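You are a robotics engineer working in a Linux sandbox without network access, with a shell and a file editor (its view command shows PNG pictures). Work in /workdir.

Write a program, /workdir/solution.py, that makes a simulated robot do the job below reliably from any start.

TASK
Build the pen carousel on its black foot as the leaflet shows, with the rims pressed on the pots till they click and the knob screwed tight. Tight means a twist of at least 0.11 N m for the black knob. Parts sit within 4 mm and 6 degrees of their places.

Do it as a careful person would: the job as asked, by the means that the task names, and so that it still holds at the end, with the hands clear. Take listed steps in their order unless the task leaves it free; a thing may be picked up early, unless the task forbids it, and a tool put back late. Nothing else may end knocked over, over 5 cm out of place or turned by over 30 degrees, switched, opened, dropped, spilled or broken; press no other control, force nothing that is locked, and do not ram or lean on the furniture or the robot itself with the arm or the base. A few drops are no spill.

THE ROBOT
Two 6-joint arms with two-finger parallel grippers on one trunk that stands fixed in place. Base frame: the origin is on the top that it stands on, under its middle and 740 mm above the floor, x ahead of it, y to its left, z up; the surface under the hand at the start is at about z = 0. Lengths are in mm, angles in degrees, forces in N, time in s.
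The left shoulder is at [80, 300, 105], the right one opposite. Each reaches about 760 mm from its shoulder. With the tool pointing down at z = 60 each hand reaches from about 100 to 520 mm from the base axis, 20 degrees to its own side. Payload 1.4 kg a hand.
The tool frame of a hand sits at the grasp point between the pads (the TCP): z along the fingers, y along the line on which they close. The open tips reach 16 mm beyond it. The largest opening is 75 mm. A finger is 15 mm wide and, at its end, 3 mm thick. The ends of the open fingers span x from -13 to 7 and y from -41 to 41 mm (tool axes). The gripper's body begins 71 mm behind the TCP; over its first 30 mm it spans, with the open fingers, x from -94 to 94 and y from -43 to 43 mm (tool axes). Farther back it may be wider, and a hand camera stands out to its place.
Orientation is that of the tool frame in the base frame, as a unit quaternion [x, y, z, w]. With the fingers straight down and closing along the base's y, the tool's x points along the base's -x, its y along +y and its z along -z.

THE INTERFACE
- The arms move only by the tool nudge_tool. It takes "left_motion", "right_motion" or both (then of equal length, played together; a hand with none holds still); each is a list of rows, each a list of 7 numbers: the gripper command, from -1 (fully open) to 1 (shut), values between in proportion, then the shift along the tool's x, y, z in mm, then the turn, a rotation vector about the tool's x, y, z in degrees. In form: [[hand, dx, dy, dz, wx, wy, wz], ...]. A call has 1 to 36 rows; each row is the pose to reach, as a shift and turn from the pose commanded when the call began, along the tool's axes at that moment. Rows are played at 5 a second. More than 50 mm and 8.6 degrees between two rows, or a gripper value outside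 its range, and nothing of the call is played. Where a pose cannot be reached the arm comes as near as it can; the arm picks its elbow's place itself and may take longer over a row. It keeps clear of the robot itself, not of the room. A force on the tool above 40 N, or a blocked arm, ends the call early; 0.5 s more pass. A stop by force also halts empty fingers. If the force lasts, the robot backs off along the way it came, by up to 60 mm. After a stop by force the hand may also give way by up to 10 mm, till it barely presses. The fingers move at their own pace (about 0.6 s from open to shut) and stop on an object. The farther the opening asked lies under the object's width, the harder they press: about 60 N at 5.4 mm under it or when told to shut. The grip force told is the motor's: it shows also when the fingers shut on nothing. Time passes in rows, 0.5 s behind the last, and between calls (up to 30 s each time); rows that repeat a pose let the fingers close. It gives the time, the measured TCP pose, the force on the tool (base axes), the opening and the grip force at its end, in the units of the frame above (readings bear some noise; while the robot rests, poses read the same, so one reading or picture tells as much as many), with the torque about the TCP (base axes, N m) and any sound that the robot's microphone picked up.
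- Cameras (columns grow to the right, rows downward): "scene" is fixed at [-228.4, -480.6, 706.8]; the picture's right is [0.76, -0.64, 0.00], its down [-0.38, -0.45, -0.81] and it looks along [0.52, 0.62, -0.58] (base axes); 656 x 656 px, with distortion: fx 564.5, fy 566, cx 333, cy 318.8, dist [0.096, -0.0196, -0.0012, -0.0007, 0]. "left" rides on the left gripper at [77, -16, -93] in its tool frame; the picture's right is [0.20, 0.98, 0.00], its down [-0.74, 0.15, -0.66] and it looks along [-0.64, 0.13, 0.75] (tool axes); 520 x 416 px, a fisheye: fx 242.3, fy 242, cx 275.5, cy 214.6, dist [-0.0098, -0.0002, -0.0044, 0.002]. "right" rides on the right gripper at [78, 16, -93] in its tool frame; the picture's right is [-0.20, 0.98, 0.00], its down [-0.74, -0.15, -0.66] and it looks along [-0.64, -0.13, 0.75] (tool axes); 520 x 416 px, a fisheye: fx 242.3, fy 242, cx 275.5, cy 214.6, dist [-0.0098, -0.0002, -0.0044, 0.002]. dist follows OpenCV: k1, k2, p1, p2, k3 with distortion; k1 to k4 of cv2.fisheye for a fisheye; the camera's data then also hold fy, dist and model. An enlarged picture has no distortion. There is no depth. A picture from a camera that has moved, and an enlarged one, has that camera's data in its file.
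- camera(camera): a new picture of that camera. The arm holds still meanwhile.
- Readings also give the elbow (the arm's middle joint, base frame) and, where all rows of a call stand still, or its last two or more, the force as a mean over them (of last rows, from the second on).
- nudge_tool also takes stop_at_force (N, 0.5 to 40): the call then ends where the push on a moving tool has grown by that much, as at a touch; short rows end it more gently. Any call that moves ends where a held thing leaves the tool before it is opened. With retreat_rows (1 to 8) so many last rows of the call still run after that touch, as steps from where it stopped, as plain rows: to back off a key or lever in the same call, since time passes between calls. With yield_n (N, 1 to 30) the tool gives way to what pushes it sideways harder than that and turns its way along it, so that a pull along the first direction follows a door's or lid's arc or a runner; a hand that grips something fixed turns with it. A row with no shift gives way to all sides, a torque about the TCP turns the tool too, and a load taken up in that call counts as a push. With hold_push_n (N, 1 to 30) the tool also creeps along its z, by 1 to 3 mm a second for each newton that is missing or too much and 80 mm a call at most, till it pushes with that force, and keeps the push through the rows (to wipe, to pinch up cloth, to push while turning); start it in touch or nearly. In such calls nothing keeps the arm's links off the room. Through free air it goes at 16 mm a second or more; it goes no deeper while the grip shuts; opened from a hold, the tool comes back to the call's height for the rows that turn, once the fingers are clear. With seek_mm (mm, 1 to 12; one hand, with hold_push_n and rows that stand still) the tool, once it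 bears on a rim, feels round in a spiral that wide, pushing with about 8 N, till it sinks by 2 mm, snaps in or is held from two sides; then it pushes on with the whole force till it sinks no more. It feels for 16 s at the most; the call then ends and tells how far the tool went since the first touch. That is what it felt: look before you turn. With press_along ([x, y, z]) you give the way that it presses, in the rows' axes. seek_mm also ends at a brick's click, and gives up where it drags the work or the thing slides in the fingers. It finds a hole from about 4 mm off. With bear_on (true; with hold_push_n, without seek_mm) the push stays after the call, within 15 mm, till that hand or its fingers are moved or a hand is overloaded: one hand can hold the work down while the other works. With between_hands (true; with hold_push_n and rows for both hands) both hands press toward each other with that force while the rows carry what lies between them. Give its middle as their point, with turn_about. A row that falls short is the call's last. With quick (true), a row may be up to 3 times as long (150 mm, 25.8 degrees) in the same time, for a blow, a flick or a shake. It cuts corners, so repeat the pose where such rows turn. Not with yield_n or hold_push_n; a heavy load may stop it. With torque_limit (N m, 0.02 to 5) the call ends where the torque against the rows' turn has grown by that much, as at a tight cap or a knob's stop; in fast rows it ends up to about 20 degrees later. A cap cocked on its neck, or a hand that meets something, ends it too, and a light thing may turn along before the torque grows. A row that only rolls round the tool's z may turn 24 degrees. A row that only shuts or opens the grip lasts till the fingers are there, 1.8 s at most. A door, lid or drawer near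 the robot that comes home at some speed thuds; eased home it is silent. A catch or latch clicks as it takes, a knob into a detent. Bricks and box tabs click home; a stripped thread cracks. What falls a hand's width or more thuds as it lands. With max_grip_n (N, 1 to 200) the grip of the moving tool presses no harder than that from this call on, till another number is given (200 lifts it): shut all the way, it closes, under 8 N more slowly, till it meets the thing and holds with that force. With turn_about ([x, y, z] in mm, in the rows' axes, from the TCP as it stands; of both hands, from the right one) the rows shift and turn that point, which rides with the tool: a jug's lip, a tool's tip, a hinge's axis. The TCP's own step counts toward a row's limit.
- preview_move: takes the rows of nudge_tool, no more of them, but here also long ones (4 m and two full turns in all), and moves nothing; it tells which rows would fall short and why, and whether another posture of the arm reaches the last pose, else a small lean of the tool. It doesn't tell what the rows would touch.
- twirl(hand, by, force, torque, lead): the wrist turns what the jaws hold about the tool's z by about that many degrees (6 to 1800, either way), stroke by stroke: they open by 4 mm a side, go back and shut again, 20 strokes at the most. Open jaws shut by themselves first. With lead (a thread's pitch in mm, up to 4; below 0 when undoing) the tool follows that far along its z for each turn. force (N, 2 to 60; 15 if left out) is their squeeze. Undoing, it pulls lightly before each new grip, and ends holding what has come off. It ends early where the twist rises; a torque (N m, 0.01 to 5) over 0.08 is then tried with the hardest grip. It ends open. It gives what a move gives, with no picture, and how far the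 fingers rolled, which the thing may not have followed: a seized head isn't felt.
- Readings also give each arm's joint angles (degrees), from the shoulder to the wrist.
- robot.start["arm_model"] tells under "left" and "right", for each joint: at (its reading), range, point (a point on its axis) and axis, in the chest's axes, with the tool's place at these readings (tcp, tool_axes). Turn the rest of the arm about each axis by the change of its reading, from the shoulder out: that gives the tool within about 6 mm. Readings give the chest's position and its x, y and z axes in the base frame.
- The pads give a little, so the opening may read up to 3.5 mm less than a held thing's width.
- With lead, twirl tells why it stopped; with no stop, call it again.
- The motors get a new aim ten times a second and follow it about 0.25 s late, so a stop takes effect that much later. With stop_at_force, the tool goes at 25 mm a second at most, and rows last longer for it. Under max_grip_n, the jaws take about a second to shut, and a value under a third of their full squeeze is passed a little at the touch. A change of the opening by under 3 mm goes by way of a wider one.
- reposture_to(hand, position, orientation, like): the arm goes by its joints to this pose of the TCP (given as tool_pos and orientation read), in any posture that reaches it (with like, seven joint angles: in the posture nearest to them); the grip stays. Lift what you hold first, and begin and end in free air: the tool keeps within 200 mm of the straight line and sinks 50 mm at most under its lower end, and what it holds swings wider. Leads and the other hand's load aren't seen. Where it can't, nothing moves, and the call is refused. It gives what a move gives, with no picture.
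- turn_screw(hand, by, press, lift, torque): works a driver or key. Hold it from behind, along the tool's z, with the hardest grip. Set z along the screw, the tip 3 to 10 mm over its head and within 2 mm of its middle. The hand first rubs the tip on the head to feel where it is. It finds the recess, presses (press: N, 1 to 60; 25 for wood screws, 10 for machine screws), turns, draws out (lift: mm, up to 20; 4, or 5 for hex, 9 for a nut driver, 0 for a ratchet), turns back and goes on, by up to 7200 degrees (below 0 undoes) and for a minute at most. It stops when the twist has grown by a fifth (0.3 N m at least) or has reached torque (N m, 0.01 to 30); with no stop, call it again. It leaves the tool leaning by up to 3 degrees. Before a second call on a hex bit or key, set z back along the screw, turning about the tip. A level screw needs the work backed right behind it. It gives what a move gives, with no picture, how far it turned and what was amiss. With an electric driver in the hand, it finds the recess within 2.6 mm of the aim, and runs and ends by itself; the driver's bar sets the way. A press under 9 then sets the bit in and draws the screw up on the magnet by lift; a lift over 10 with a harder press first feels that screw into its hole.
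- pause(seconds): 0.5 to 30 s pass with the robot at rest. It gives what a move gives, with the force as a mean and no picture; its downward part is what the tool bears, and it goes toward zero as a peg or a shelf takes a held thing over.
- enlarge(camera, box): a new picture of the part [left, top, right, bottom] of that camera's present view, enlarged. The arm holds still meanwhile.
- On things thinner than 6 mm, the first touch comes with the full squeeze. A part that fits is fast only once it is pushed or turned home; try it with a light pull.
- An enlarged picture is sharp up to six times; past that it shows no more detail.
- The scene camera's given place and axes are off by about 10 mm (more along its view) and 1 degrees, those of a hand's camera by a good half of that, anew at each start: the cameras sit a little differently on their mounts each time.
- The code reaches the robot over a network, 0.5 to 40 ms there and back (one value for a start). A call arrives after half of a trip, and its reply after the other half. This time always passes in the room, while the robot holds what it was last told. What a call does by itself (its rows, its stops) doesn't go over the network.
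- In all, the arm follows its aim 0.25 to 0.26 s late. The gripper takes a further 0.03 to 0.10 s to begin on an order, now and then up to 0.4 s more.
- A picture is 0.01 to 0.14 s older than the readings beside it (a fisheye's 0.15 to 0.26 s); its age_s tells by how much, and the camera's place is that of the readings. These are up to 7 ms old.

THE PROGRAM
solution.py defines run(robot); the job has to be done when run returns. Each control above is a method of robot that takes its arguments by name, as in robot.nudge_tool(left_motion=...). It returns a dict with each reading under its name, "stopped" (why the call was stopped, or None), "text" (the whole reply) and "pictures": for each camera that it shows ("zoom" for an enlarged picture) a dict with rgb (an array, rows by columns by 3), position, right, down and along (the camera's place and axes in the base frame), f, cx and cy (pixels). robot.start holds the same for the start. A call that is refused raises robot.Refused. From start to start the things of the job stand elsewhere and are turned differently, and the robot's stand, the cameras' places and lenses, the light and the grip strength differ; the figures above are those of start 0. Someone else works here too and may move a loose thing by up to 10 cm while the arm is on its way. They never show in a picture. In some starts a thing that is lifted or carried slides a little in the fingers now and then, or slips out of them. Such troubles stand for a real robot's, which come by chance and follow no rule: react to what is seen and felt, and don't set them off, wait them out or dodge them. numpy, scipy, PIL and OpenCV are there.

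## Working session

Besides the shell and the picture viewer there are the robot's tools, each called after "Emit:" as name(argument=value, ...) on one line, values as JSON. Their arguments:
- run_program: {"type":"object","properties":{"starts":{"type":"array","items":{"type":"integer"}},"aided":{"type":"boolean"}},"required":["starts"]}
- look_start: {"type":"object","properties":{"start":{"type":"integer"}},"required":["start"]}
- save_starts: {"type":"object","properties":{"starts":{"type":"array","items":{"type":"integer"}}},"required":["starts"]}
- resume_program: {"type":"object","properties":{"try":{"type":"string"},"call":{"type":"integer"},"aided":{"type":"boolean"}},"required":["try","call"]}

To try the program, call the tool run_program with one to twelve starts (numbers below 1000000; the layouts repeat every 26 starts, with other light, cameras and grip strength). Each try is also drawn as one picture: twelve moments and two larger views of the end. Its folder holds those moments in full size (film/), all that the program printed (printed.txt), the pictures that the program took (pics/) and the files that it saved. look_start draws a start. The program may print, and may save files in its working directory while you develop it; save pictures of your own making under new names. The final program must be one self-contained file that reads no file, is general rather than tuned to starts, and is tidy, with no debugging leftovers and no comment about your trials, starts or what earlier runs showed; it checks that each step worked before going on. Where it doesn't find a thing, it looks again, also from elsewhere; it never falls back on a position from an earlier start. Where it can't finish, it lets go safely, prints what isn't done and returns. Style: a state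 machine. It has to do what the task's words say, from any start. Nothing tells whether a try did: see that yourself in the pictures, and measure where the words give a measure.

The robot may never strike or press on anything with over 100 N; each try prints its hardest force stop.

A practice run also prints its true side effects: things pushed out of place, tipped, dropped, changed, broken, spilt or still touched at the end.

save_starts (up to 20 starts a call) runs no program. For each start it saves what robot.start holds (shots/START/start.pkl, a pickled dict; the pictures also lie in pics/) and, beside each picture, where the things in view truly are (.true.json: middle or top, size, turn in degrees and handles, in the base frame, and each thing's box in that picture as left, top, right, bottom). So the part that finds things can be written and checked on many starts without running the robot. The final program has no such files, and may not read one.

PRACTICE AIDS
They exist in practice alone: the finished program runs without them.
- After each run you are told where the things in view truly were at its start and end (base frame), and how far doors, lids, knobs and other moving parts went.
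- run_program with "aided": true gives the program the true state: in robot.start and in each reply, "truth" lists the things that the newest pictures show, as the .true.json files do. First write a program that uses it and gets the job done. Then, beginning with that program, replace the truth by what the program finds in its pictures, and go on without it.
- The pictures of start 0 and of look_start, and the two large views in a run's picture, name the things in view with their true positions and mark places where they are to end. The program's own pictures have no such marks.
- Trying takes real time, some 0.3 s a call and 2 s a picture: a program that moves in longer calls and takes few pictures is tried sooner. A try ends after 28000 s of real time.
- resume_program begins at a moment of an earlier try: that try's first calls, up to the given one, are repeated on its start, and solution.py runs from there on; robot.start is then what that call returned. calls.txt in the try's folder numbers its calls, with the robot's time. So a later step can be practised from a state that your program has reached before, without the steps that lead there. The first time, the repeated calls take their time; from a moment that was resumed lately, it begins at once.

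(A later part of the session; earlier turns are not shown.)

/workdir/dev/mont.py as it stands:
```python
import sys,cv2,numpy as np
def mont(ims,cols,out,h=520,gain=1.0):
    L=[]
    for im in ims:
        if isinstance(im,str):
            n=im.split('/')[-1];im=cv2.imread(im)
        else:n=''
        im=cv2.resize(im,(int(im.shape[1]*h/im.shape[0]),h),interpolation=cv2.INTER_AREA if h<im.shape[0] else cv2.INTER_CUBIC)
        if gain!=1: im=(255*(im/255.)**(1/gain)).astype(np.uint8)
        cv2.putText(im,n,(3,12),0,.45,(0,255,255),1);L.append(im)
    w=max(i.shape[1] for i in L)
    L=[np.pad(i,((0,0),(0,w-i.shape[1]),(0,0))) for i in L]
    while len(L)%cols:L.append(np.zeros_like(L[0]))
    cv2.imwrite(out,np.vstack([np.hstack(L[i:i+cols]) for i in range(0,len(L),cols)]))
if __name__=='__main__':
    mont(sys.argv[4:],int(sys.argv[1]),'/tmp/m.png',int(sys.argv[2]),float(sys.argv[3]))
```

```bash
cd /workdir; sed -n 420,470p src/90_builder.py; cat dev/lib.py; cat dev/why.py; ls runs/047_start134 | head -30; cat runs/047_start134/printed.txt | head -40
```

```text
            return State.REGRIP
        if thing.held and arm.grips(thing.kind) and self.retries < 5 and not self.screwed:
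            self.retries += 1
            if over_seat:
                arm.rise(max(self.step.depth + HOVER - self.off_seat()[2], 5))
            if self.retries > 2 or self.gives_up():
                self.world.failed_grasps.append(self.grasp)
                self.step, self.grasp.place_azimuth = Step(thing.kind, None, self.origin, 0), self.grasp.pick_azimuth
                self.grasp.new_tilt = self.grasp.new_tilt and self.grasp.tilt
            return State.CARRY
        if thing.held:
            thing.lose()
        elif thing.known:
            self.world.failed_grasps.append(self.grasp)
        self.arm, self.screwed = None, 0
        arm.set_opening(max(arm.opening + 10, arm.asked_opening))
        arm.rise(max(125 - arm.pose[2, 3], 30))
        return State.PLAN

    def finish(self):
        for arm in self.world.arms:
            try:
                arm.go_home()
            except Setback:
                arm.rise(60)
        if self.world.foot.built_in:
            self.may_have_swung(3, 10)
            for pot in self.world.all(POT):
                pot.loosen([1.5, 1.5, 0.5, 1, 1, 0])
            self.world.track_all(self.world.scene.close_up(self.world.foot.corners(), 40))
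        for step in self.steps:
            if not step.done:
                print(f"Not done: the {step.kind.name} isn't fitted.")
            elif self.world.inspect(step.thing) is False:
                print(f"Not sure: the {step.kind.name} isn't seen in its place any more.")
        trace("truth", self.world)
        return State.END


def run(robot):
    Builder(robot).run()
import glob,sys,json
sys.path.insert(0,'/workdir/dev')
for _f in sorted(glob.glob('/workdir/src/*.py'))+['/workdir/dev/trace.py']:exec(compile(open(_f).read(),_f,'exec'))
from mont import mont
class Fake:
    class Refused(Exception):pass
    def __init__(s,st):s.start=pickle.load(open(f'/workdir/shots/{st}/start.pkl','rb'))
def truth_of(st):
    T={}
    for f in glob.glob('/workdir/shots/*/pics/*.true.json'):
      if (int(f.split('/')[3])-st)%26==0:
        for t in json.load(open(f))['things']:T[(t['name'],tuple(t['centre']))]=t
    T=list(T.values())
    if not any(t['name']=='carousel foot' for t in T):T.append(dict(name='carousel foot',centre=[300,120,84],yaw=-90))
    return T
def true_world(st):
    w=World(Fake(st));T=truth_of(st)
    for t in T:
        n=TNAME.get(t['name'])
        if n:
            th=[x for x in w.things if x.kind.name==n and not x.known][0]
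            th.put(make_pose([*t['centre'][:2],0],rot_z(t['yaw'] if n=='turntable' else 0)),0.1);th.seen_closely,th.seen_from=True,[UP,-UP]
    w.draw_fence()
    for a in w.arms:a.joints=a.solve(stance_pose(a,HOME));a.command=a.joints.copy()
    return w
class Log:
    """a logged run as a robot that replays it"""
    class Refused(Exception):pass
    def __init__(s,run):
        s.run=run;s.D=pickle.load(open(f'/workdir/runs/{run}/log.pkl','rb'));s.L=s.D['log'];s.n=0
        s.start=dict(s.L[0][2]);s.start['pictures']={k:{**v,'rgb':cv2.imread(glob.glob(f'/workdir/runs/{run}/pics/000_{k}.*g')[0])[...,::-1]} for k,v in s.start['pictures'].items()}
    def reply(s,n):
        r=s.L[n][2]
        if isinstance(r,str):raise s.Refused(r)
        return {**r,'pictures':{k:{**v,'rgb':cv2.imdecode(s.D['pics'][n],1)[...,::-1]} for k,v in r['pictures'].items()}}
    def truth(s,n):return [x for x in s.L[n][2].get('truth',[]) if x['name'] in TNAME]
    def world(s,n):
        cks=sorted(int(f.split('ck')[-1][:-4]) for f in glob.glob(f'/workdir/runs/{s.run}/ck*.pkl'));ck=[c for c in cks if c<=n]
        w=load_world(s,f'/workdir/runs/{s.run}/ck{ck[-1]}.pkl')[0] if ck else World(s)
        s.pose(w,n);return w
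    def pose(s,w,n):
        while isinstance(s.L[n][2],str) or 'left_tool_pos' not in s.L[n][2]:n-=1
        for a in w.arms:a.read(s.L[n][2])
    def view(s,w,n):
        v=View(next(iter(s.reply(n)['pictures'].values())),[c for c in w.cameras if c.name==s.L[n][1]['camera']][0]);v.n=n;return v
exec(open('/workdir/dev/lib.py').read())
def why(P,pose):
    a=P.arm;j=a.solve(pose)
    if j is None:
        j=a.solve(pose,-360)
        if j is None:return 'far'
        i=np.argmin(np.minimum(j-JOINT_LOW,JOINT_HIGH-j));return f'j{i}={j[i]:.0f}'
    hand,links=np.c_[transform(pose,P.hand[:,:3]),P.hand[:,3]],a.links(j);g=P._gaps(hand,P.columns);g[P.body]-=2
    _,y,_,r=np.vstack([hand,links]).T
    D=dict(h=g.min(),l=P._gaps(links[4:],P.columns).min()-5,f=floor_gap(pose,a.side),w=(np.minimum(y-P.sides[0],P.sides[1]-y)-r).min(),o=own_gap(j,a.side,P.opening))
    k=min(D,key=D.get);return f'{k}{D[k]:.0f}(e{j[2]:.0f})'
calls.txt
ck102.pkl
ck122.pkl
ck141.pkl
ck142.pkl
ck143.pkl
ck144.pkl
ck146.pkl
ck149.pkl
ck165.pkl
ck166.pkl
ck167.pkl
ck168.pkl
ck170.pkl
ck172.pkl
ck175.pkl
ck45.pkl
ck70.pkl
film
film.png
log.pkl
pics
printed.txt
solution.py
trace.txt
real 659 cpu 104 calls 179 t 290.1
```

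```bash
cd /workdir; cat src/60_arm.py; cat src/80_scout.py
```

```text
# ---------------------------------------------------------------------------------------------
# Moving an arm
# ---------------------------------------------------------------------------------------------

class Setback(Exception):
    """Something did not go as planned."""


class Arm:
    """An arm: where its hand truly is, and how to bring it to a true pose in spite of friction."""

    WOBBLE = np.array([0.1, 0.12, 0.12, 0.2, 0.2, 0.2])
    STIFFNESS = np.array([1.4, 1.4, 1.4, 0.17, 0.17, 0.17])
    TWIST_PER_DEGREE = 0.17
    LEAD_PER_LOAD = np.outer([-0.09, 0.145], [0, 1, 0, 0, 0, 0])

    def __init__(self, robot, name, world):
        self.robot, self.name, self.world = robot, name, world
        self.side = 1 if name == "left" else -1
        self.base = arm_base(self.side)
        belief = self.belief = world.belief
        self.base_slot = belief.slot([3, 3, 3, 0.8, 0.8, 0.3])
        self.offset_slot = belief.slot([1.2, 1.5, 1.5, 2.2, 2.2, 2.2])
        self.sag_slot = belief.slot([0, 0.15, 0.25, 1.2, 1.2, 0])
        self.play_slot = belief.slot(0.1, [-0.22, -0.03, -0.03, -0.08, -0.2, -0.2])
        self.scale_slot = belief.slot(0.6)
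        self.wobble_slot = belief.slot(self.WOBBLE)
        self.joint_slots = slice(self.offset_slot.start, self.wobble_slot.stop)
        self.joints = self.home = None
        self.read(robot.start)
        self.command = self.joints.copy()
        self.lead = np.array([[-0.55, -0.7, -1.3, -1.0, -0.9, -0.7], [0.55, 0.05, 0.9, 0.95, 0.9, 0.75]])
        self.asked_opening = self.opening
        self.in_step = False
        self.direction, self.slack = np.zeros(6), np.zeros(6)
        self.camera = Camera(robot, name, belief, self)

    def read(self, reply):
        joints = np.delete(np.array(reply[self.name + "_joint angles"], float), 2)
        miss = reply[self.name + "_tool_pos"] - self.base - arm_chain(joints, self.side)[0][:3, 3]
        slope = arm_jacobian(joints, self.side)[:3]
        joints += slope.T @ np.linalg.solve(slope @ slope.T + 8 * np.eye(3), miss)
        if self.joints is not None and norm(joints - self.joints) > 0.3:
            self.belief.reset(self.wobble_slot, self.WOBBLE, keep=0.98 * math.exp(-norm(joints - self.joints) / 80))
        self.joints = joints
        self.opening = float(reply[self.name + "_grip_width"])
        self.force = np.array(reply[self.name + "_contact_force"], float)
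        self.torque = np.array(reply[self.name + "_ft_torque"], float)

    def read_pose(self):
        return shifted(arm_chain(self.joints, self.side)[0], self.base)

    def _error_terms(self, joints, slack):
        """What each joint's error grows with: nothing, its load, the motor's pull, its angle, and chance."""
        return np.array([np.ones(6), gravity_load(joints, self.side) - [0, 5, 4, 0.6, 0, 0], slack,
                         (joints - [20, 10, 100, 40, 90, 0]) * RAD, np.ones(6)])

    def _error(self, joints, slack):
        return (self._error_terms(joints, slack) * self.belief.mean[self.joint_slots].reshape(-1, 6)).sum(0)

    def _stand(self):
        return shifted(twist_pose(self.belief.mean[self.base_slot]), self.base)

    def true_joints(self):
        return self.joints + self._error(self.joints, self.slack)

    @property
    def pose(self):
        return self._stand() @ arm_chain(self.true_joints(), self.side)[0]

    def pose_at(self, joints):
        return self._stand() @ arm_chain(joints + self._error(joints, np.zeros(6)), self.side)[0]

    def frame(self):
        joints = self.true_joints()
        hand = Frame(arm_chain(joints, self.side)[0])
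        slope = np.kron(np.eye(2), hand.pose[:3, :3].T) @ arm_jacobian(joints, self.side)
        terms = self._error_terms(self.joints, self.slack)
        hand.slope[:, self.joint_slots] = np.hstack([slope * term for term in terms])
        return Frame(make_pose(self.base)) @ self.belief.frame(self.base_slot) @ hand

    def solve(self, pose, margin=2.0, slack=0.0):
        """The joint readings at which the hand truly has this pose, or None if there are none."""
        true = arm_joints(inverse(self._stand()) @ pose, self.side)
        if true is None:
            return None
        joints = true - self._error(true - self.belief.mean[self.offset_slot], slack + np.zeros(6))
        return joints if (joints > JOINT_LOW + margin).all() and (joints < JOINT_HIGH - margin).all() else None

    def links(self, joints):
        """Balls that cover the links at these joint readings."""
        _, points, axes = arm_chain(joints + self.belief.mean[self.offset_slot], self.side)
        return link_balls(points + self.base, axes, self.side)

    def choose_home(self):
        """Chooses a pose out of the way and off the walls, from which the hand's camera still sees the foot."""
        foot, (low, high) = self.world.foot, self.world.sides
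        best = heading(foot.position - self.base) + 35 * self.side if foot.known else 0
        for bearing in np.linspace(best, 0, 10):
            self.home = stance_pose(self, np.r_[bearing, HOME[1:]])
            _, y, _, radius = self.bulk(self.home).T
            if (y - radius).min() > low + 15 and (y + radius).max() < high - 15:
                break

    def bulk(self, pose):
        """Balls that roughly cover the whole arm with its hand at a pose."""
        hand = np.c_[transform(pose, [(-35, 0, -60), (60, 0, -105)]), (90, 50)]
        return np.vstack([self.links(self.solve(pose, -20)), hand])

    def shadow_balls(self, with_camera):
        """The balls that can hide something from a camera, the fingers and palm left out."""
        hand = hand_balls(self.opening, self.side)[-15:None if with_camera else -10] + [0, 0, 0, 2]
        hand[:, :3] = transform(self.pose, hand[:, :3])
        return np.vstack([hand, self.links(self.joints) + [0, 0, 0, 6], [(*self.base[:2], 40, 50)]])

    def _take(self, reply):
        for arm in self.world.arms:
            arm.read(reply)
        self.world.heard += str(reply.get("heard") or "")
        trace("reply", self, reply)
        return reply

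    def synchronise(self):
        """Gives the arm an absolute command, so that the relative ones that follow are known exactly."""
        joints = np.clip(self.joints, JOINT_LOW + 1, JOINT_HIGH - 1)
        pose = shifted(arm_chain(joints, self.side)[0], self.base)
        try:
            self._take(self.robot.reposture_to(hand=self.name, position=pose[:3, 3].tolist(),
                                               orientation=Rotation.from_matrix(pose[:3, :3]).as_quat().tolist(),
                                               like=np.insert(joints, 2, 0).tolist()))
        except self.robot.Refused:
            return
        self.command, self.in_step = joints, True

    def _rows(self, commands):
        back = inverse(arm_chain(self.command, self.side)[0])
        grip = float(np.clip(1 - 2 * self.asked_opening / FULL_OPENING, -1, 1))
        return [[grip, *pose_twist(back @ arm_chain(joints, self.side)[0]).tolist()] for joints in commands]

    def send(self, commands, **options):
        """Plays joint commands, one for each row. Tells whether all were played."""
        commands = np.clip(commands, JOINT_LOW - [0, 0, 6, 0, 0, 0], JOINT_HIGH)
        steps = []
        for start, end in zip([self.command, *commands], commands):
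            twist = pose_twist(inverse(arm_chain(start, self.side)[0]) @ arm_chain(end, self.side)[0])
            steps += list(np.linspace(start, end, int(max(norm(twist[:3]) / 46, norm(twist[3:]) / 8.2)) + 2)[1:])
        for first in range(0, len(steps), 36):
            batch = steps[first:first + 36]
            reply = self._take(self.robot.nudge_tool(**{self.name + "_motion": self._rows(batch)}, **options))
            self.command = batch[-1]
            if reply["stopped"] or "out of reach" in reply["text"]:
                self.command, self.in_step = self.joints.copy(), False
                self.synchronise()
                return False
        return True

    def leads(self, joints):
        """How far a command must lie under (first row) or over each joint's angle to move it against friction."""
        return self.lead + self.LEAD_PER_LOAD * gravity_load(joints, self.side)

    def _commands(self, path):
        """The commands that take the joints through these readings, leading each by its friction."""
        commands, command, last = [], self.command, self.joints
        self.direction = np.zeros(6)
        for joints in path:
            moves = abs(joints - last) > np.where((joints - last) * self.direction > 0, 0, 0.09)
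            self.direction = np.where(moves, np.sign(joints - last), self.direction)
            self.slack = np.clip(self.slack + moves * (joints - last) / 0.22, -1, 1)
            last = np.where(moves, joints, last)
            command = np.where(moves, joints + np.where(self.direction < 0, *self.leads(joints)), command)
            commands.append(command)
        return commands

    def follow(self, path, free=True, rest=2, **options):
        """Moves through joint readings, then eases the motors so that friction holds the joints still.

        In free air a joint that has moved trails its command by just its friction, which is learnt from that.
        """
        before, commands = self.joints, self._commands(path)
        eased = path[-1] + self.leads(path[-1]).mean(0)
        played = self.send(commands + [commands[-1]] * rest + [eased], **options)
        self.come_to_rest()
        if free and played:
            short = np.clip(path[-1] - self.joints, -1, 1) * (np.ptp([before, *path], axis=0) > 0.3)
            self.lead += short * (0.2 + 0.12 * self.direction * [[-1], [1]])
        return played

    def come_to_rest(self):
        """Waits for a nearly straight arm, which creeps on after a move."""
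        for _ in range(4 if self.joints[2] < STRETCHED else 0):
            before = self.pose
            self._take(self.robot.pause(seconds=0.5))
            if norm(self.miss(before)) < 1:
                break

    def joint_path(self, poses, speed):
        """Joint readings, one for each row, that take the hand along true poses at `speed` mm a row."""
        way, last, slack = [self.joints], self.solve(self.pose, -9), self.slack
        for pose in poses:
            joints = self.solve(pose, 0.5)
            if joints is None:
                raise Setback(f"the {self.name} arm cannot reach so far")
            slack = np.where(abs(joints - last) > 0.09, np.sign(joints - last), slack)
            last = np.where((joints - last) * slack > 0, joints, last)
            way.append(joints - self.belief.mean[self.play_slot] * slack)
        way = np.array(way)
        hands = [arm_chain(joints, self.side)[0] for joints in way]
        twists = np.array([pose_twist(inverse(a) @ b) for a, b in zip(hands, hands[1:])])
        lengths = np.max([norm(twists[:, :3], axis=1), 5 * norm(twists[:, 3:], axis=1),
                          3.5 * abs(np.diff(way, axis=0)).max(1)], 0)
        marks = np.r_[0, np.cumsum(lengths + 1e-6)]
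        count = math.ceil(marks[-1] / speed) + 2
        pace = np.minimum(np.minimum(np.arange(1, count + 1) / 2, (np.arange(count, 0, -1) - 0.6) / 2.8), 1)
        stops = np.cumsum(pace) / pace.sum() * marks[-1]
        return np.stack([np.interp(stops, marks, column) for column in way.T], 1)

    def glide(self, poses, speed, **options):
        return self.follow(self.joint_path(poses, speed), **options)

    def straight(self, pose, speed, **options):
        return self.glide(stance_line(self, pose_stance(self, self.pose), pose_stance(self, pose), 5), speed, **options)

    def rise(self, height, speed=12):
        """Goes straight up, as far as that is within reach."""
        poses = [shifted(self.pose, step * UP) for step in np.linspace(0, height, int(height / 5) + 2)[1:]]
        poses = list(itertools.takewhile(lambda pose: self.solve(pose, 0.5) is not None, poses))
        if poses:
            self.glide(poses, speed, free=False)

    def travel(self, pose):
        """Goes to a pose by a free way."""
        load = self.load
        legs = Planner(self.world, self, max(self.opening, self.asked_opening), self.world.layout(), load=load).way(pose)
        trace("travel", self.name, pose_stance(self, pose), legs and [len(leg) for leg in legs])
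        if legs is None:
            raise Setback(f"the {self.name} arm has no free way")
        if not self.in_step:
            self.synchronise()
        for leg in legs:
            played = self.glide(leg, 28 if load else 38)
            self.check_grip()
            if norm(self.miss(leg[-1])) > (20 if played else 8):
                raise Setback(f"the {self.name} arm was held up on its way")

    def go_home(self):
        if norm(self.miss(self.home)) > 20:
            self.travel(self.home)

    @property
    def load(self):
        return next((thing for thing in self.world.things if thing.carrier is self), None)

    def grips(self, kind):
        return -9 < self.opening - kind.width < 3

    def check_grip(self):
        if self.load and not self.grips(self.load.kind):
            raise Setback(f"the {self.load.kind.name} has slipped out of the fingers")

    def miss(self, pose, point=PAD):
        """From where a point of the hand (tool axes) is to where this pose would put it."""
        return transform(pose, point) - transform(self.pose, point)

    def settle(self, pose, point=PAD, within=0.7, height_within=2.0, tries=4):
        """Brings a point of the hand to its place, the last bit with the wrist alone. Gives the level miss."""
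        for _ in range(tries):
            miss, turn = self.miss(pose, point), norm(pose_twist(inverse(self.pose) @ pose)[3:])
            trace("settle", _, miss, round(turn, 1))
            if norm(miss[:2]) > 3.5 or abs(miss[2]) > height_within or turn > 1 + within:
                self.glide([pose], 8)
            elif norm(miss[:2]) > within:
                step = np.zeros(6)
                step[3:5] = np.linalg.lstsq(self._slope(point)[:2, 3:5], miss[:2], rcond=0.2)[0]
                self.follow([self.joints + share * step for share in (0.6, 0.9)])
            else:
                break
        trace("settled", self.miss(pose, point))
        return norm(self.miss(pose, point)[:2])

    def _slope(self, point):
        """How a point of the hand moves with each joint, in mm for a degree."""
        slope = arm_jacobian(self.true_joints(), self.side)
        return slope[:3] + np.cross(slope[3:].T, self.pose[:3, :3] @ point).T * RAD

    def _strain(self, force, point):
        """How far the commands must lie beyond the soft joints for a point of the hand to push with a force."""
        return force @ self._slope(point) / RAD / 1000 / self.STIFFNESS

    @contextlib.contextmanager
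    def pushing(self, force):
        """Keeps the pads pushing with a force through the moves that are made meanwhile."""
        strain = self._strain(force, PAD)
        self.lead += strain
        try:
            self.relax()
            yield
        finally:
            self.lead -= strain
            self.relax()

    def push(self, joints, force, point):
        """Makes a point of the hand push with a force from where these joint readings put it."""
        strain, leads = self._strain(force, point), self.leads(joints)
        lead = np.where([0, 1, 1, 0, 0, 0], np.where(strain < 0, *leads), leads.mean(0))
        self.send([self.command + share * (joints + lead + strain - self.command) for share in (0.3, 0.6, 0.85, 1)])

    def wiggle(self):
        """Presses lightly to all sides in turn with the wrist, so that what the hand holds finds its way in."""
        spiral = [rot_z(45 * index)[:2, 0] * (1.3 + 0.06 * index) for index in range(22)]
        self.send([self.command + np.r_[0, 0, 0, side, 0] for side in spiral] + [self.command])

    def relax(self):
        self.send(np.linspace(self.command, self.joints + self.leads(self.joints).mean(0), 4)[1:])

    def set_opening(self, opening):
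        self.asked_opening = min(opening, FULL_OPENING)
        return self.send([self.command] * 3)

    def shut(self, squeeze):
        self.asked_opening = 0.0
        return self.send([self.command] * 5, max_grip_n=squeeze)


# ---------------------------------------------------------------------------------------------
# Finding the parts
# ---------------------------------------------------------------------------------------------

class Scout:
    """Looks for the parts whose places aren't known, and has each find confirmed from a second side."""

    TILE = 150.0

    def __init__(self, world):
        self.world = world
        spots = np.array([(x, y, 0) for x in np.arange(0, 800, SPOT_STEP) for y in np.arange(-700, 701, SPOT_STEP)])
        self.spots = spots[cdist(spots, [arm.base for arm in world.arms]).min(1) < 740]
        self.mistakes, self.sought = [], set()

    def missing(self):
        return [thing for thing in self.world.things if not thing.known]

    def middle(self):
        known = self.world.known()
        return np.mean([thing.position for thing in known], 0) if known else np.array([350.0, 0, 0])

    def _occupied(self, kind, middle, but=None):
        """Whether another part is there, or a like one over it. A fallen part may lie on the wide, flat ones."""
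        fallen = any(thing.last_seen is not None for thing in self.world.all(kind))
        share = 0.5 if fallen else 0.8
        return any(norm((thing.middle - middle) * [1, 1, thing.kind is not kind]) < share * (thing.kind.radius + kind.radius)
                   for thing in self.world.known()
                   if thing is not but and not (fallen and thing.kind in (FOOT, TURNTABLE)))

    def _repeats(self, kind, middle, eye):
        """Whether a known part of that kind lies in the same line of sight."""
        return any(thing.known and norm(np.cross(thing.middle - eye, unit(middle - eye))) < kind.radius / 2
                   for thing in self.world.all(kind))

    def _suspicion(self, kind, pose):
        """What a find loses in quality for not being upright, and for being like earlier ones that were wrong."""
        return 0.05 * (lean(pose) > 45) + 0.15 * sum(
            kind is other and norm((pose - wrong)[:3, 3]) < 20 and pose[:3, 2] @ wrong[:3, 2] > 0.7
            for other, wrong in self.mistakes)

    def dismiss(self, thing):
        trace("dropped", thing.kind.name, thing.middle)
        self.mistakes.append((thing.kind, thing.pose))
        thing.forget()

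    def scan(self, view, spots):
        """Takes the best candidates in a picture for the missing parts, first for those that were lost."""
        wanted = sorted(self.missing(), key=lambda thing: thing.last_seen is None)
        eye = view.camera.frame().pose
        found = [(quality - self._suspicion(kind, eye @ pose), kind, pose)
                 for kind, thing in {thing.kind: thing for thing in reversed(wanted)}.items()
                 for quality, pose in self.world.candidates(view, thing, spots)]
        for quality, kind, pose in sorted(found, key=lambda item: -item[0]):
            thing = next((thing for thing in wanted if thing.kind is kind and not thing.known), None)
            middle = transform(view.camera.frame().pose @ pose, kind.middle)
            if thing and quality > 0.45 and not self._occupied(kind, middle) and not self._repeats(kind, middle, eye[:3, 3]):
                trace("found", kind.name, middle, round(lean(view.camera.frame().pose @ pose)), int(100 * quality))
                if not self.world.adopt(thing, view, pose):
                    thing.forget()

    def scan_tiles(self, camera, spots):
        """Goes over the spots in enlarged pictures, in their order. Gives those that are hidden."""
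        spots = spots[camera.lens.shows(transform(inverse(camera.frame().pose), spots))]
        hidden = self.world.screen(camera)(spots + 15 * UP)
        spots, skipped = spots[~hidden], spots[hidden]
        while len(spots) and self.missing():
            near = spots[norm(spots - spots[0], axis=1) < 1.5 * self.TILE]
            inside = norm(spots - (near.mean(0) + spots[0]) / 2, axis=1) < self.TILE
            corners = (spots[inside, None] + box_corners((-40, 40), (-40, 40), (0, 60))).reshape(-1, 3)
            self.scan(camera.close_up(corners), self.spots[cdist(self.spots, spots[inside]).min(1) < 1.1 * SPOT_STEP])
            spots = spots[~inside]
        return skipped

    def confirm(self):
        """Drops the finds that close-ups don't bear out."""
        for thing in [thing for thing in self.world.known() if not thing.confirmed]:
            self.world.turned_over(thing)
            looks, results = self.world.close_looks(thing), []
            while not thing.confirmed and len(results) < len(self.world.cameras):
                results.append(next(looks, None))
            refuted = not thing.confirmed and results.count(False) >= max(results.count(True), 1)
            if refuted or self._occupied(thing.kind, thing.middle, but=thing):
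                self.dismiss(thing)
        self.world.draw_fence()

    def around(self, middles, radius):
        gaps = cdist(self.spots[:, :2], np.array(middles)[:, :2]).min(1)
        return self.spots[np.argsort(gaps)][:np.sum(gaps < radius)]

    def look_from(self, arm, turn, distance, height, swivel, tilt):
        """Looks with a hand's camera from a stance toward the parts, or one farther out if that isn't free."""
        world = self.world
        planner = Planner(world, arm, arm.opening, world.layout())
        bearing = heading(self.middle() - arm.base) + turn * arm.side
        for farther in (0, 40, 80, 120):
            pose = stance_pose(arm, [bearing, distance + farther, height, swivel * arm.side, tilt, 0])
            if planner.check(pose)[0] > 15 and planner.way(pose):
                arm.travel(pose)
                self.look_round(arm)
                return

    def look_round(self, arm):
        for camera in (arm.camera, self.world.scene):
            if camera.arm or self.missing():
                view = camera.wide()
                self.world.track_all(view)
                self.scan(view, self.around([self.middle()], 450))

    def lookouts(self, points):
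        """Yields (arm, pose, which of these points on the table its camera would show) for free poses all round."""
        world = self.world
        low = 140 if world.foot.known else 200
        for arm in world.arms:
            planner = Planner(world, arm, arm.opening, world.layout(), alone=True)
            for bearing, distance, (height, tilt), swivel in itertools.product(
                    range(-75, 76, 25), (160, 250, 360, 480), ((low, 0), (235, 30)), (-50, 0, 50)):
                pose = stance_pose(arm, [bearing, distance, height, swivel, tilt, 0])
                gap, awkward = planner.check(pose)
                if gap > 15 and awkward < 3:
                    camera, back = pose @ arm.camera.on_mount().pose, inverse(pose)
                    eye = camera[:3, 3]
                    shown = arm.camera.lens.shows(transform(inverse(camera), points), 25) & (norm(points - eye, axis=1) < 420)
                    shown &= ~gripper_hides(transform(back, points), transform(back, eye), arm.opening, 5)
                    yield arm, pose, shown & ~planner.hides(points, eye)

    def tour(self, hints):
        """Yields an arm and a pose for each further look, so as to see most of the likely places not seen yet."""
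        world = self.world
        points = (self.spots[:, None] + box_corners((-12, 12), (-12, 12), (10,))).reshape(-1, 3)
        gaps = cdist(points, hints or [thing.position for thing in world.known()] or [self.middle()]).min(1)
        points, chances = points[gaps < 300], np.exp(-gaps[gaps < 300] / 70)
        chances[~world.screen(world.scene)(points)] *= 0.15
        lookouts = list(self.lookouts(points))
        while lookouts:
            lookouts.sort(key=lambda lookout: chances @ lookout[2])
            arm, pose, shown = lookouts.pop()
            world.other(arm).go_home()
            if Planner(world, arm, arm.opening, world.layout()).way(pose):
                chances[shown] *= 0.15
                yield arm, pose

    def survey(self):
        """Finds the parts in the scene camera, then lets each hand look at them, which calibrates it."""
        world = self.world
        self.scan(world.scene.wide(), self.spots)
        self.scan_tiles(world.scene, self.around([self.middle()], 330 if len(world.known()) > 3 else 900))
        for arm in world.arms:
            self.look_from(arm, 8, 175, 245, 0, 35)
            self.look_from(arm, -12, 200, 215, 20, 22)
            arm.go_home()
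            self.look_round(arm)
        self.confirm()

    def search(self, needed):
        """Looks for missing parts: where they were last, then all round, then from other places.

        Parts that were sought in vain before get only a glance, till one of their kind is needed.
        """
        world = self.world
        if not needed and self.sought.issuperset(self.missing()):
            self.scan(world.scene.wide(), self.around([self.middle()], 450))
            self.confirm()
            return
        hints = [thing.last_seen[:3, 3] for thing in self.missing() if thing.last_seen is not None]
        hidden = {}
        for spots in ([self.around(hints, 140)] if hints else []) + [self.around([self.middle()], 380)]:
            for camera in world.cameras:
                if self.missing():
                    hidden[camera] = self.scan_tiles(camera, spots)
                    self.confirm()
        for arm, pose in itertools.islice(self.tour(hints), 10 * bool(self.missing())):
            arm.travel(pose)
            self.look_round(arm)
            hidden[world.scene] = self.scan_tiles(world.scene, hidden[world.scene])
            self.confirm()
            if not self.missing():
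                break
        self.sought = set(self.missing())
        if self.sought:
            self.mistakes = []
```

```bash
cd /workdir; grep -v "^ *[0-9]* *reply" runs/047_start134/trace.txt | grep -v " settle" | cut -c1-200 | head -170
```

```text
#0 t=0 STATE START
#4 t=8 STATE CALIBRATE
   fingers left (0.94, array([-0.06,  1.89,  2.18,  0.12, -0.24, -0.27]))
   fingers right (0.9, array([-2.84,  1.74,  8.7 , -0.5 , -0.19,  0.08]))
#6 t=8 STATE SURVEY
  #7 t=8 found rim [471.82  10.96   7.26] 0 84
      [7] scene rim seen 0.69 sup 0.92 col 0.88 sur 0.0 tw [ 1.1 -0.  -0.7  0.   0.1 -0. ] 
  #7 t=8 found pot [405.64 277.83  47.71] 1 78
      [7] scene pot seen 1.00 sup 0.78 col 0.99 sur 0.5 tw [-5.  -1.1  3.5  0.3 -0.2 -0.1] 
  #7 t=8 found knob [20.33 49.61 20.92] 0 75
      [7] scene knob seen 0.50 sup 0.80 col 1.00 sur 0.1 tw [-0.5  0.3  0.7 -0.  -0.   0. ] 
  #7 t=8 found pot [474.09 223.38  38.92] 2 70
      [7] scene pot seen 1.00 sup 0.71 col 0.97 sur 2.2 tw [ 3.   0.9 -1.9  0.5  0.5 -0.2] 
  #7 t=8 found foot [530.32 328.22   7.14] 1 61
      [7] scene foot seen 0.52 sup 0.80 col 0.98 sur 0.2 tw [-0.5 -0.1  0.7  0.2  0.  -0.1] 
  #7 t=8 found dish [592.68 205.64   5.16] 1 60
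      [7] scene dish seen 0.73 sup 0.80 col 0.88 sur 0.2 tw [-1.2  0.1  0.5  0.  -0.1 -0. ] 
  #8 t=8 found collar [397.2  378.89  13.48] 1 87
      [8] scene+ collar seen 0.61 sup 0.97 col 0.96 sur 0.7 tw [-1.3 -0.3  0.9  0.4 -0.  -0.1] 
  #16 t=8 travel left [ -6.41 175.   245.     0.    35.    -0.  ] [3]
      [18] left foot seen 0.78 sup 0.87 col 1.00 sur 2.0 tw [-13.6 -25.5  -7.8  -3.2   0.5  -0.5] 
      [18] left collar seen 1.00 sup 0.72 col 0.80 sur 4.2 tw [-0.2 -7.4 -0.8 -0.1 -0.   2.7] 
      [18] left pot seen 1.00 sup 0.63 col 0.91 sur 4.7 tw [-4.7 -1.9  1.8  0.1  0.7  0.1] 
      [18] left pot seen 0.87 sup 0.88 col 0.97 sur 3.7 tw [ 2.   1.  -1.5  0.1  0.7  0.1] 
      [18] left rim seen 1.00 sup 0.87 col 0.92 sur 2.2 tw [ 3.8 -0.1  0.9 -0.  -0.1  0.3] 
  #18 t=35 found blue ring [351.6  388.91   5.86] 0 96
      [18] left blue ring seen 1.00 sup 0.96 col 0.99 sur 0.0 tw [ 0.1  0.  -0.  -0.  -0.  -0. ] 
  #18 t=35 found rim [446.32 437.57   6.87] 0 86
      [18] left rim seen 1.00 sup 0.87 col 0.83 sur 0.0 tw [-0. -0.  0. -0.  0. -0.] 
  #18 t=35 found pot [517.73 127.81  43.84] 0 84
      [18] left pot seen 1.00 sup 0.81 col 0.99 sur 0.1 tw [-0.2  0.1  0.2  0.1 -0.1  0. ] 
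  #18 t=35 found sleeve [617.63 358.51  30.51] 1 70
      [18] left sleeve seen 1.00 sup 0.71 col 1.00 sur 0.1 tw [ 0.5  0.1 -0.1  0.1  0.   0. ] 
  #18 t=35 found turntable [646.54 490.17   3.75] 1 64
      [18] left turntable seen 1.00 sup 0.64 col 0.90 sur 0.9 tw [-0.8  0.1  0.5 -0.2 -0.3 -0.1] 
  #18 t=35 found rim [244.2  345.91   6.55] 1 64
      [18] left rim seen 0.50 sup 0.73 col 0.98 sur 0.1 tw [ 0.2  0.1 -0.1  0.  -0.1  0. ] 
  #18 t=35 travel left [-16.52 200.   215.    20.    22.    -0.  ] [11]
      [20] left turntable seen 0.57 sup 0.65 col 0.90 sur 3.4 tw [ 0.4 -0.6  3.  -0.7 -0.5 -0.4] 
      [20] left blue ring seen 1.00 sup 0.96 col 0.98 sur 1.2 tw [-2.1  0.2  0.   0.1 -0.  -0. ] 
      [20] left foot seen 0.78 sup 0.85 col 0.99 sur 3.2 tw [-1.4  1.3 -1.   0.1  0.   0.1] 
      [20] left collar seen 1.00 sup 0.64 col 0.80 sur 0.0 tw [-0.1  0.1  0.1 -0.   0.  -0. ] 
      [20] left pot seen 1.00 sup 0.67 col 1.57 sur 2.2 tw [-0.8 -1.1  0.3 -0.2 -0.1  0. ] 
      [20] left pot seen 0.85 sup 0.73 col 1.56 sur 1.8 tw [-0.1  0.3 -0.6  0.2  0.3 -0. ] 
      [20] left pot seen 0.63 sup 0.79 col 0.97 sur 0.6 tw [-0.7  0.3 -0.  -0.1  0.2 -0. ] 
      [20] left rim seen 1.00 sup 0.86 col 1.46 sur 0.0 tw [ 0.1 -0.1  0.2  0.  -0.   0. ] 
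      [20] left rim seen 1.00 sup 0.87 col 0.83 sur 0.2 tw [ 0.3  0.2  0.1 -0.  -0.  -0. ] 
      [20] left rim seen 1.00 sup 0.67 col 0.94 sur 0.7 tw [ 0.6 -0.3 -0.4  0.1 -0.1  0. ] 
      [20] left sleeve seen 1.00 sup 0.62 col 1.00 sur 0.3 tw [ 1.2  0.3  0.  -0.  -0.   0. ] 
  #20 t=43 travel left [  0. 175. 245.   0.  35.  -0.] [10]
      [22] left turntable seen 1.00 sup 0.61 col 0.90 sur 0.4 tw [-0.2  3.  -0.   0.   0.   0.3] 
      [22] left blue ring seen 1.00 sup 0.94 col 0.99 sur 0.2 tw [-0.6  0.1 -0.1  0.  -0.  -0. ] 
      [22] left foot seen 0.81 sup 0.90 col 1.00 sur 1.4 tw [-0.6  0.2 -0.7  0.1 -0.1 -0. ] 
      [22] left collar seen 1.00 sup 0.72 col 0.81 sur 0.1 tw [-0.1 -0.2 -0.1  0.   0.   0. ] 
      [22] left pot seen 1.00 sup 0.62 col 1.49 sur 0.3 tw [-0.4 -0.2 -0.   0.   0.  -0. ] 
      [22] left pot seen 0.88 sup 0.90 col 1.54 sur 1.3 tw [ 0.1 -0.1 -0.2  0.1  0.3 -0. ] 
      [22] left pot seen 1.00 sup 0.79 col 1.00 sur 0.9 tw [ 0.4 -0.4  0.5  0.1 -0.   0. ] 
      [22] left rim seen 1.00 sup 0.88 col 1.51 sur 0.1 tw [ 0.2 -0.1  0.1  0.   0.   0. ] 
      [22] left rim seen 1.00 sup 0.87 col 0.83 sur 0.0 tw [ 0.1 -0.   0.1 -0.   0.  -0. ] 
      [22] left rim seen 0.77 sup 0.76 col 0.99 sur 0.4 tw [-0.1 -0.  -0.1  0.1 -0.2  0. ] 
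      [22] left sleeve seen 1.00 sup 0.78 col 1.00 sur 0.1 tw [-0.1 -0.3 -0.1 -0.  -0.  -0. ] 
  #22 t=46 travel right [ 48.6 295.  245.    0.   35.   -0. ] [25, 4]
      [25] right turntable seen 0.64 sup 0.41 col 0.96 sur 2.3 tw [ -8.9  -7.2 -28.6  -3.2  -0.2   1.9] MISS
      [25] right blue ring seen 1.00 sup 0.62 col 0.81 sur 0.2 tw [ -9.1  -6.4 -19.2  -1.3   1.    0.3] 
      [25] right foot seen 0.57 sup 0.70 col 1.00 sur 0.7 tw [-2.  -6.3  2.4 -0.3  0.1 -0.3] 
      [25] right pot seen 1.00 sup 0.64 col 1.17 sur 1.9 tw [ 0.2  0.1 -1.1 -0.   0.4  0.1] 
      [25] right pot seen 1.00 sup 0.63 col 1.35 sur 3.6 tw [-0.8  0.4 -0.5 -0.6  0.1 -0.2] 
      [25] right pot seen 1.00 sup 0.80 col 0.62 sur 3.4 tw [-1.6 -1.6 -0.5 -0.   0.5 -0.3] 
      [25] right rim seen 1.00 sup 0.85 col 1.38 sur 2.7 tw [-3.9 -4.2  2.1 -0.  -0.  -0.2] 
      [25] right rim seen 0.68 sup 0.84 col 0.83 sur 1.8 tw [ 0.   0.4  1.2  0.3 -0.1  0. ] 
      [25] right rim seen 1.00 sup 0.86 col 0.93 sur 0.9 tw [ 1.   0.4 -0.6  0.1 -0.1  0.1] 
  #25 t=52 travel right [ 68.63 240.   215.   -20.    22.    -0.  ] [17]
      [27] right turntable seen 0.77 sup 0.39 col 0.67 sur 2.1 tw [-3.6  7.  -1.   0.6  0.1  0.5] MISS
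      [27] right dish seen 0.38 sup 0.75 col 1.00 sur 14.5 tw [16.1  2.7 26.1  1.4 -2.  -0.9] 
      [27] right foot seen 0.40 sup 0.33 col 1.00 sur 0.7 tw [-2.3 -0.1 -0.7 -0.2 -0.1  0.2] MISS
      [27] right pot seen 1.00 sup 0.17 col 1.04 sur 2.0 tw [-0.6 -2.8 -2.1 -0.3 -0.2  0.2] MISS
      [27] right pot seen 1.00 sup 0.07 col 1.00 sur 0.9 tw [-1.7  0.4 -0.2 -0.2 -0.2  0.2] MISS
      [27] right pot seen 1.00 sup 0.13 col 1.02 sur 1.3 tw [-1.5  0.6 -1.  -0.1  0.   0.1] MISS
      [27] right rim seen 0.60 sup 0.18 col 0.77 sur 1.6 tw [ 1.2 -1.1  1.9 -0.3 -0.3  0.2] MISS
      [27] right rim seen 0.80 sup 0.11 col 0.60 sur 1.4 tw [ 3.9  0.2  1.4  0.3  0.2 -0.3] MISS
      [27] right rim seen 0.75 sup 0.75 col 1.41 sur 44.5 tw [-19.5  -9.5  -8.5  -1.5  -0.7   1.6] 
  #27 t=55 travel right [  0. 175. 245.   0.  35.  -0.] [22, 23]
      [30] right pot seen 0.68 sup 0.51 col 1.32 sur 1.0 tw [-9.   1.5 -7.6 -0.3  0.7  0.5] 
      [30] right pot seen 1.00 sup 0.62 col 1.23 sur 1.5 tw [ 0.5 -0.1  1.3 -0.6 -0.4  0.1] 
      [30] right rim seen 1.00 sup 0.82 col 1.45 sur 2.9 tw [ 0.7 -2.8  1.4 -0.3 -0.4  0.4] 
      [31] left+ foot seen 0.81 sup 0.88 col 1.59 sur 15.7 tw [-0.4  1.9  0.9  0.  -0.4  0.2] 
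      [32] left+ blue ring seen 1.00 sup 0.95 col 1.60 sur 4.4 tw [ 0.5  0.8  0.2 -0.2 -0.2 -0. ] 
      [33] left+ turntable seen 1.00 sup 0.60 col 0.97 sur 8.3 tw [ 0.7  1.   1.2 -0.1  0.   0.5] 
      [34] scene+ pot seen 1.00 sup 0.82 col 1.52 sur 6.9 tw [-0.7 -1.1  0.8 -0.2 -0.6  0.1] 
      [35] scene+ pot seen 1.00 sup 0.86 col 1.53 sur 6.4 tw [-1.8 -0.7  0.3 -0.5 -0.1  0.1] 
      [36] scene+ pot seen 1.00 sup 0.45 col 1.09 sur 1.0 tw [ 2.3  0.2 -1.6 -0.1 -0.2  0. ] MISS
      [36] scene+ pot seen 1.00 sup 0.48 col 1.07 sur 2.3 tw [-4.4 -1.4  2.4 -0.2 -0.3  0. ] MISS
      [37] right+ pot seen 1.00 sup 0.68 col 1.28 sur 4.8 tw [-0.3  0.8  0.6 -0.8 -0.3 -0.1] 
      [38] scene+ rim seen 1.00 sup 0.83 col 1.59 sur 4.5 tw [-3.  -0.3  0.6 -0.  -0.3 -0. ] 
      [39] left+ rim seen 1.00 sup 0.75 col 1.60 sur 1.2 tw [-0.6  0.3  0.1  0.1 -0.1  0. ] 
      [40] left+ rim seen 0.88 sup 0.19 col 0.87 sur 0.9 tw [ 0.3  0.1 -0.3 -0.2 -0.2  0. ] MISS
      [40] left+ rim seen 0.88 sup 0.64 col 1.60 sur 5.8 tw [12.6  2.8  0.3  0.   0.  -0. ] 
      [41] left+ sleeve seen 1.00 sup 0.88 col 0.99 sur 4.6 tw [ 0.8  0.9  0.6  0.1 -0.4  0. ] 
      [43] scene+ dish seen 0.61 sup 0.83 col 1.57 sur 9.7 tw [-3.3 -3.   0.5  0.1 -0.3  0. ] 
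      [44] scene+ collar seen 1.00 sup 0.93 col 0.97 sur 1.0 tw [ 0.2  0.1 -0.1 -0.1 -0.2 -0. ] 
      [45] left+ collar seen 1.00 sup 0.91 col 0.99 sur 0.6 tw [-0.3  0.2  0.   0.  -0.   0. ] 
#45 t=61 STATE PLAN
  #45 t=61 forecast turntable 9.7 False
  #45 t=61 forecast rim 1.9 False
  #45 t=61 forecast sleeve 11.4 False
  #45 t=61 PLAN sleeve [613.51 351.92] -> [396.37 133.4    0.  ] left 53 165 150 0 None 2.7 4.0
  #45 t=61 travel right [ 17.83 175.   245.     0.    35.    -0.  ] [7]
#46 t=70 STATE APPROACH
  #46 t=70 travel left [  5.44 553.57 125.   -20.44  53.    -0.  ] [37, 12]
      [49] left turntable seen 0.76 sup 0.66 col 1.00 sur 10.6 tw [-6.8 -9.3 -7.2  0.2  0.  -0.1] 
      [49] left sleeve seen 0.95 sup 0.58 col 1.00 sur 5.1 tw [ 1.3  0.   0.5  0.3 -0.1  0.1] 
      [50] scene+ dish seen 0.58 sup 0.77 col 1.57 sur 0.6 tw [-0.6  0.   0.2 -0.1  0.1 -0. ] 
      [50] scene+ foot seen 0.84 sup 0.76 col 1.58 sur 0.3 tw [ 0.5  0.1 -0.2  0.1  0.   0. ] 
      [50] scene+ pot seen 1.00 sup 0.83 col 1.59 sur 2.1 tw [ 1.   0.5 -0.2 -0.1 -0.1  0. ] 
      [50] scene+ pot seen 1.00 sup 0.81 col 1.54 sur 0.7 tw [-0.2  0.2 -0.1 -0.1  0.  -0. ] 
      [50] scene+ pot seen 1.00 sup 0.49 col 1.14 sur 6.7 tw [-1.3 -2.3  0.3  0.   0.5  0. ] MISS
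      [50] scene+ rim seen 1.00 sup 0.64 col 1.58 sur 1.3 tw [-0.   0.1 -0.  -0.  -0.2 -0. ] 
      [50] scene+ sleeve seen 1.00 sup 0.62 col 1.60 sur 2.8 tw [ 0.6 -0.4  0.4 -0.2 -0.2 -0. ] 
      [51] scene+ pot seen 1.00 sup 0.45 col 1.08 sur 4.3 tw [-2.1 -2.7  1.3 -0.2 -0.1  0. ] MISS
      [51] scene+ pot seen 1.00 sup 0.45 col 1.08 sur 1.4 tw [-1.7 -2.7  1.  -0.2 -0.1  0. ] MISS
      [52] right+ pot seen 1.00 sup 0.75 col 1.28 sur 3.2 tw [-2.7  3.9 -5.4 -0.3  0.7  0. ] 
  #52 t=82 travel left [  5.65 541.42  91.84 -20.65  53.    -0.  ] [5]
      [54] left turntable seen 0.82 sup 0.70 col 1.00 sur 4.3 tw [-1.6  0.4 -3.  -0.   0.  -0.1] 
      [54] left dish seen 0.45 sup 0.98 col 1.60 sur 1.1 tw [ 0.4  0.   0.5 -0.2 -0.   0.1] 
      [54] left foot seen 0.44 sup 0.91 col 1.60 sur 4.6 tw [ 0.9  0.4 -0.1 -0.3  0.2 -0. ] 
      [54] left sleeve seen 1.00 sup 0.46 col 1.59 sur 2.0 tw [ 0.2 -0.3  0.5 -0.  -0.1 -0. ] MISS
      [55] scene+ sleeve seen 1.00 sup 0.78 col 1.59 sur 1.7 tw [ 0.7 -0.4 -0.4 -0.1 -0.   0. ] 
#55 t=85 STATE GRIP
      [57] left+ sleeve seen 1.00 sup 0.80 col 1.58 sur 4.6 tw [-0.2  0.9  1.3 -0.3 -0.1  0.1] 
  #58 t=90 pad [-1.84 -0.25 58.83]
#60 t=95 STATE CARRY
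      [61] left+ sleeve seen 0.81 sup 0.88 col 1.58 sur 0.3 tw [-1.3  0.1  0.5 -0.4  0.4  0. ] 
  #61 t=95 travel left [-26.38 374.58  72.44  -3.62  52.92  -0.72] [10, 33, 11]
#64 t=106 STATE LINE_UP
      [65] left+ sleeve seen 0.80 sup 0.94 col 1.60 sur 1.5 tw [-0.2  0.1  0.4 -0.6 -2.6 -0. ] 
      [66] left dish seen 0.41 sup 0.68 col 1.16 sur 1.7 tw [-0.7 -4.4  0.1 -0.3  0.  -0.4] 
      [66] left foot seen 0.38 sup 0.88 col 1.00 sur 1.7 tw [ 0.5  0.1  0.9  0.1  0.1 -0. ] 
      [66] left pot seen 0.59 sup 0.87 col 1.59 sur 2.2 tw [-0.3 -0.6  0.9 -0.1  0.1  0.1] 
      [66] left pot seen 1.00 sup 0.71 col 1.57 sur 2.6 tw [-0.1 -0.2 -0.1  0.4 -0.1 -0. ] 
      [66] left pot seen 0.54 sup 0.68 col 1.57 sur 3.8 tw [-2.  -6.2 -0.1 -0.  -0.  -0. ] 
      [66] left rim seen 1.00 sup 0.88 col 1.59 sur 2.0 tw [-1.  -0.3 -0.1 -0.1 -0.2 -0.1] 
#66 t=106 STATE INSERT
  #67 t=109 down 0 1.0 [ 1.28 -0.47  0.5 ] [-0.1  0.4 -0.8]
#67 t=109 STATE RELEASE
#69 t=112 STATE CHECK
      [70] left dish seen 0.42 sup 0.81 col 1.59 sur 1.4 tw [-0.6  2.  -1.3  0.1  0.1  0.2] 
      [70] left foot seen 0.46 sup 0.90 col 1.00 sur 1.5 tw [-0.   0.2 -0.3 -0.3  0.1  0.1] 
      [70] left pot seen 0.54 sup 0.78 col 1.57 sur 3.2 tw [-0.1 -0.7  0.1 -0.2  0.4  0.1] 
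      [70] left pot seen 1.00 sup 0.71 col 1.59 sur 0.7 tw [ 0.3 -0.   0.1  0.  -0.2  0. ] 
      [70] left pot seen 0.73 sup 0.64 col 1.58 sur 0.3 tw [ 0.9  0.   0.  -0.  -0.1  0. ] 
      [70] left rim seen 1.00 sup 0.75 col 1.60 sur 0.5 tw [-0.2  0.1 -0.2  0.  -0.1 -0. ] 
      [70] left sleeve seen 1.00 sup 0.82 col 1.60 sur 0.5 tw [-2.6 -1.2  0.1 -0.1 -0.  -0. ] 
#70 t=112 STATE PLAN
  #70 t=112 forecast turntable 9.9 False
  #70 t=112 forecast rim 1.9 False
  #70 t=112 forecast dish 1.5 False
  #70 t=112 forecast knob inf False
  #70 t=112 PLAN blue ring [348.4  385.56] -> [517.88 307.26  15.98] left 30 180 180 72 None 0.0 2.2
#70 t=112 STATE APPROACH
  #70 t=112 travel left [ 16.53 300.82 125.   -16.53  30.    -0.  ] [6, 28]
      [73] left turntable seen 0.82 sup 0.62 col 0.91 sur 1.4 tw [ 0.5  0.7  1.1 -0.   0.1  0.2] 
      [73] left dish seen 0.49 sup 0.84 col 1.50 sur 0.1 tw [-0.2 -0.  -0.2  0.  -0.  -0. ] 
      [73] left blue ring seen 1.00 sup 0.96 col 1.58 sur 0.2 tw [ 0.3  0.2  0.   0.  -0.  -0. ] 
      [73] left foot seen 0.79 sup 0.88 col 1.60 sur 0.2 tw [ 0.2  0.1  0.  -0.   0.   0. ] 
      [73] left collar seen 1.00 sup 0.89 col 0.91 sur 0.3 tw [ 0.  -0.1  0.   0.1 -0.   0. ] 
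      [73] left pot seen 1.00 sup 0.73 col 1.59 sur 1.6 tw [-0.5 -0.2  0.4  0.2 -0.1  0. ] 
      [73] left pot seen 0.67 sup 0.70 col 1.00 sur 3.4 tw [ 0.8  0.3 -0.1  0.2  0.1  0.1] 
      [73] left pot seen 0.82 sup 0.80 col 1.58 sur 5.8 tw [ 3.4 -0.1 -0.3  0.2  0.2  0.1] 
      [73] left rim seen 0.46 sup 0.77 col 1.60 sur 0.4 tw [ 0.4  0.1 -0.  -0.  -0.   0. ] 
      [73] left rim seen 1.00 sup 0.68 col 1.54 sur 1.0 tw [ 0.  -0.3 -0.2 -0.  -0.2  0. ] 
```

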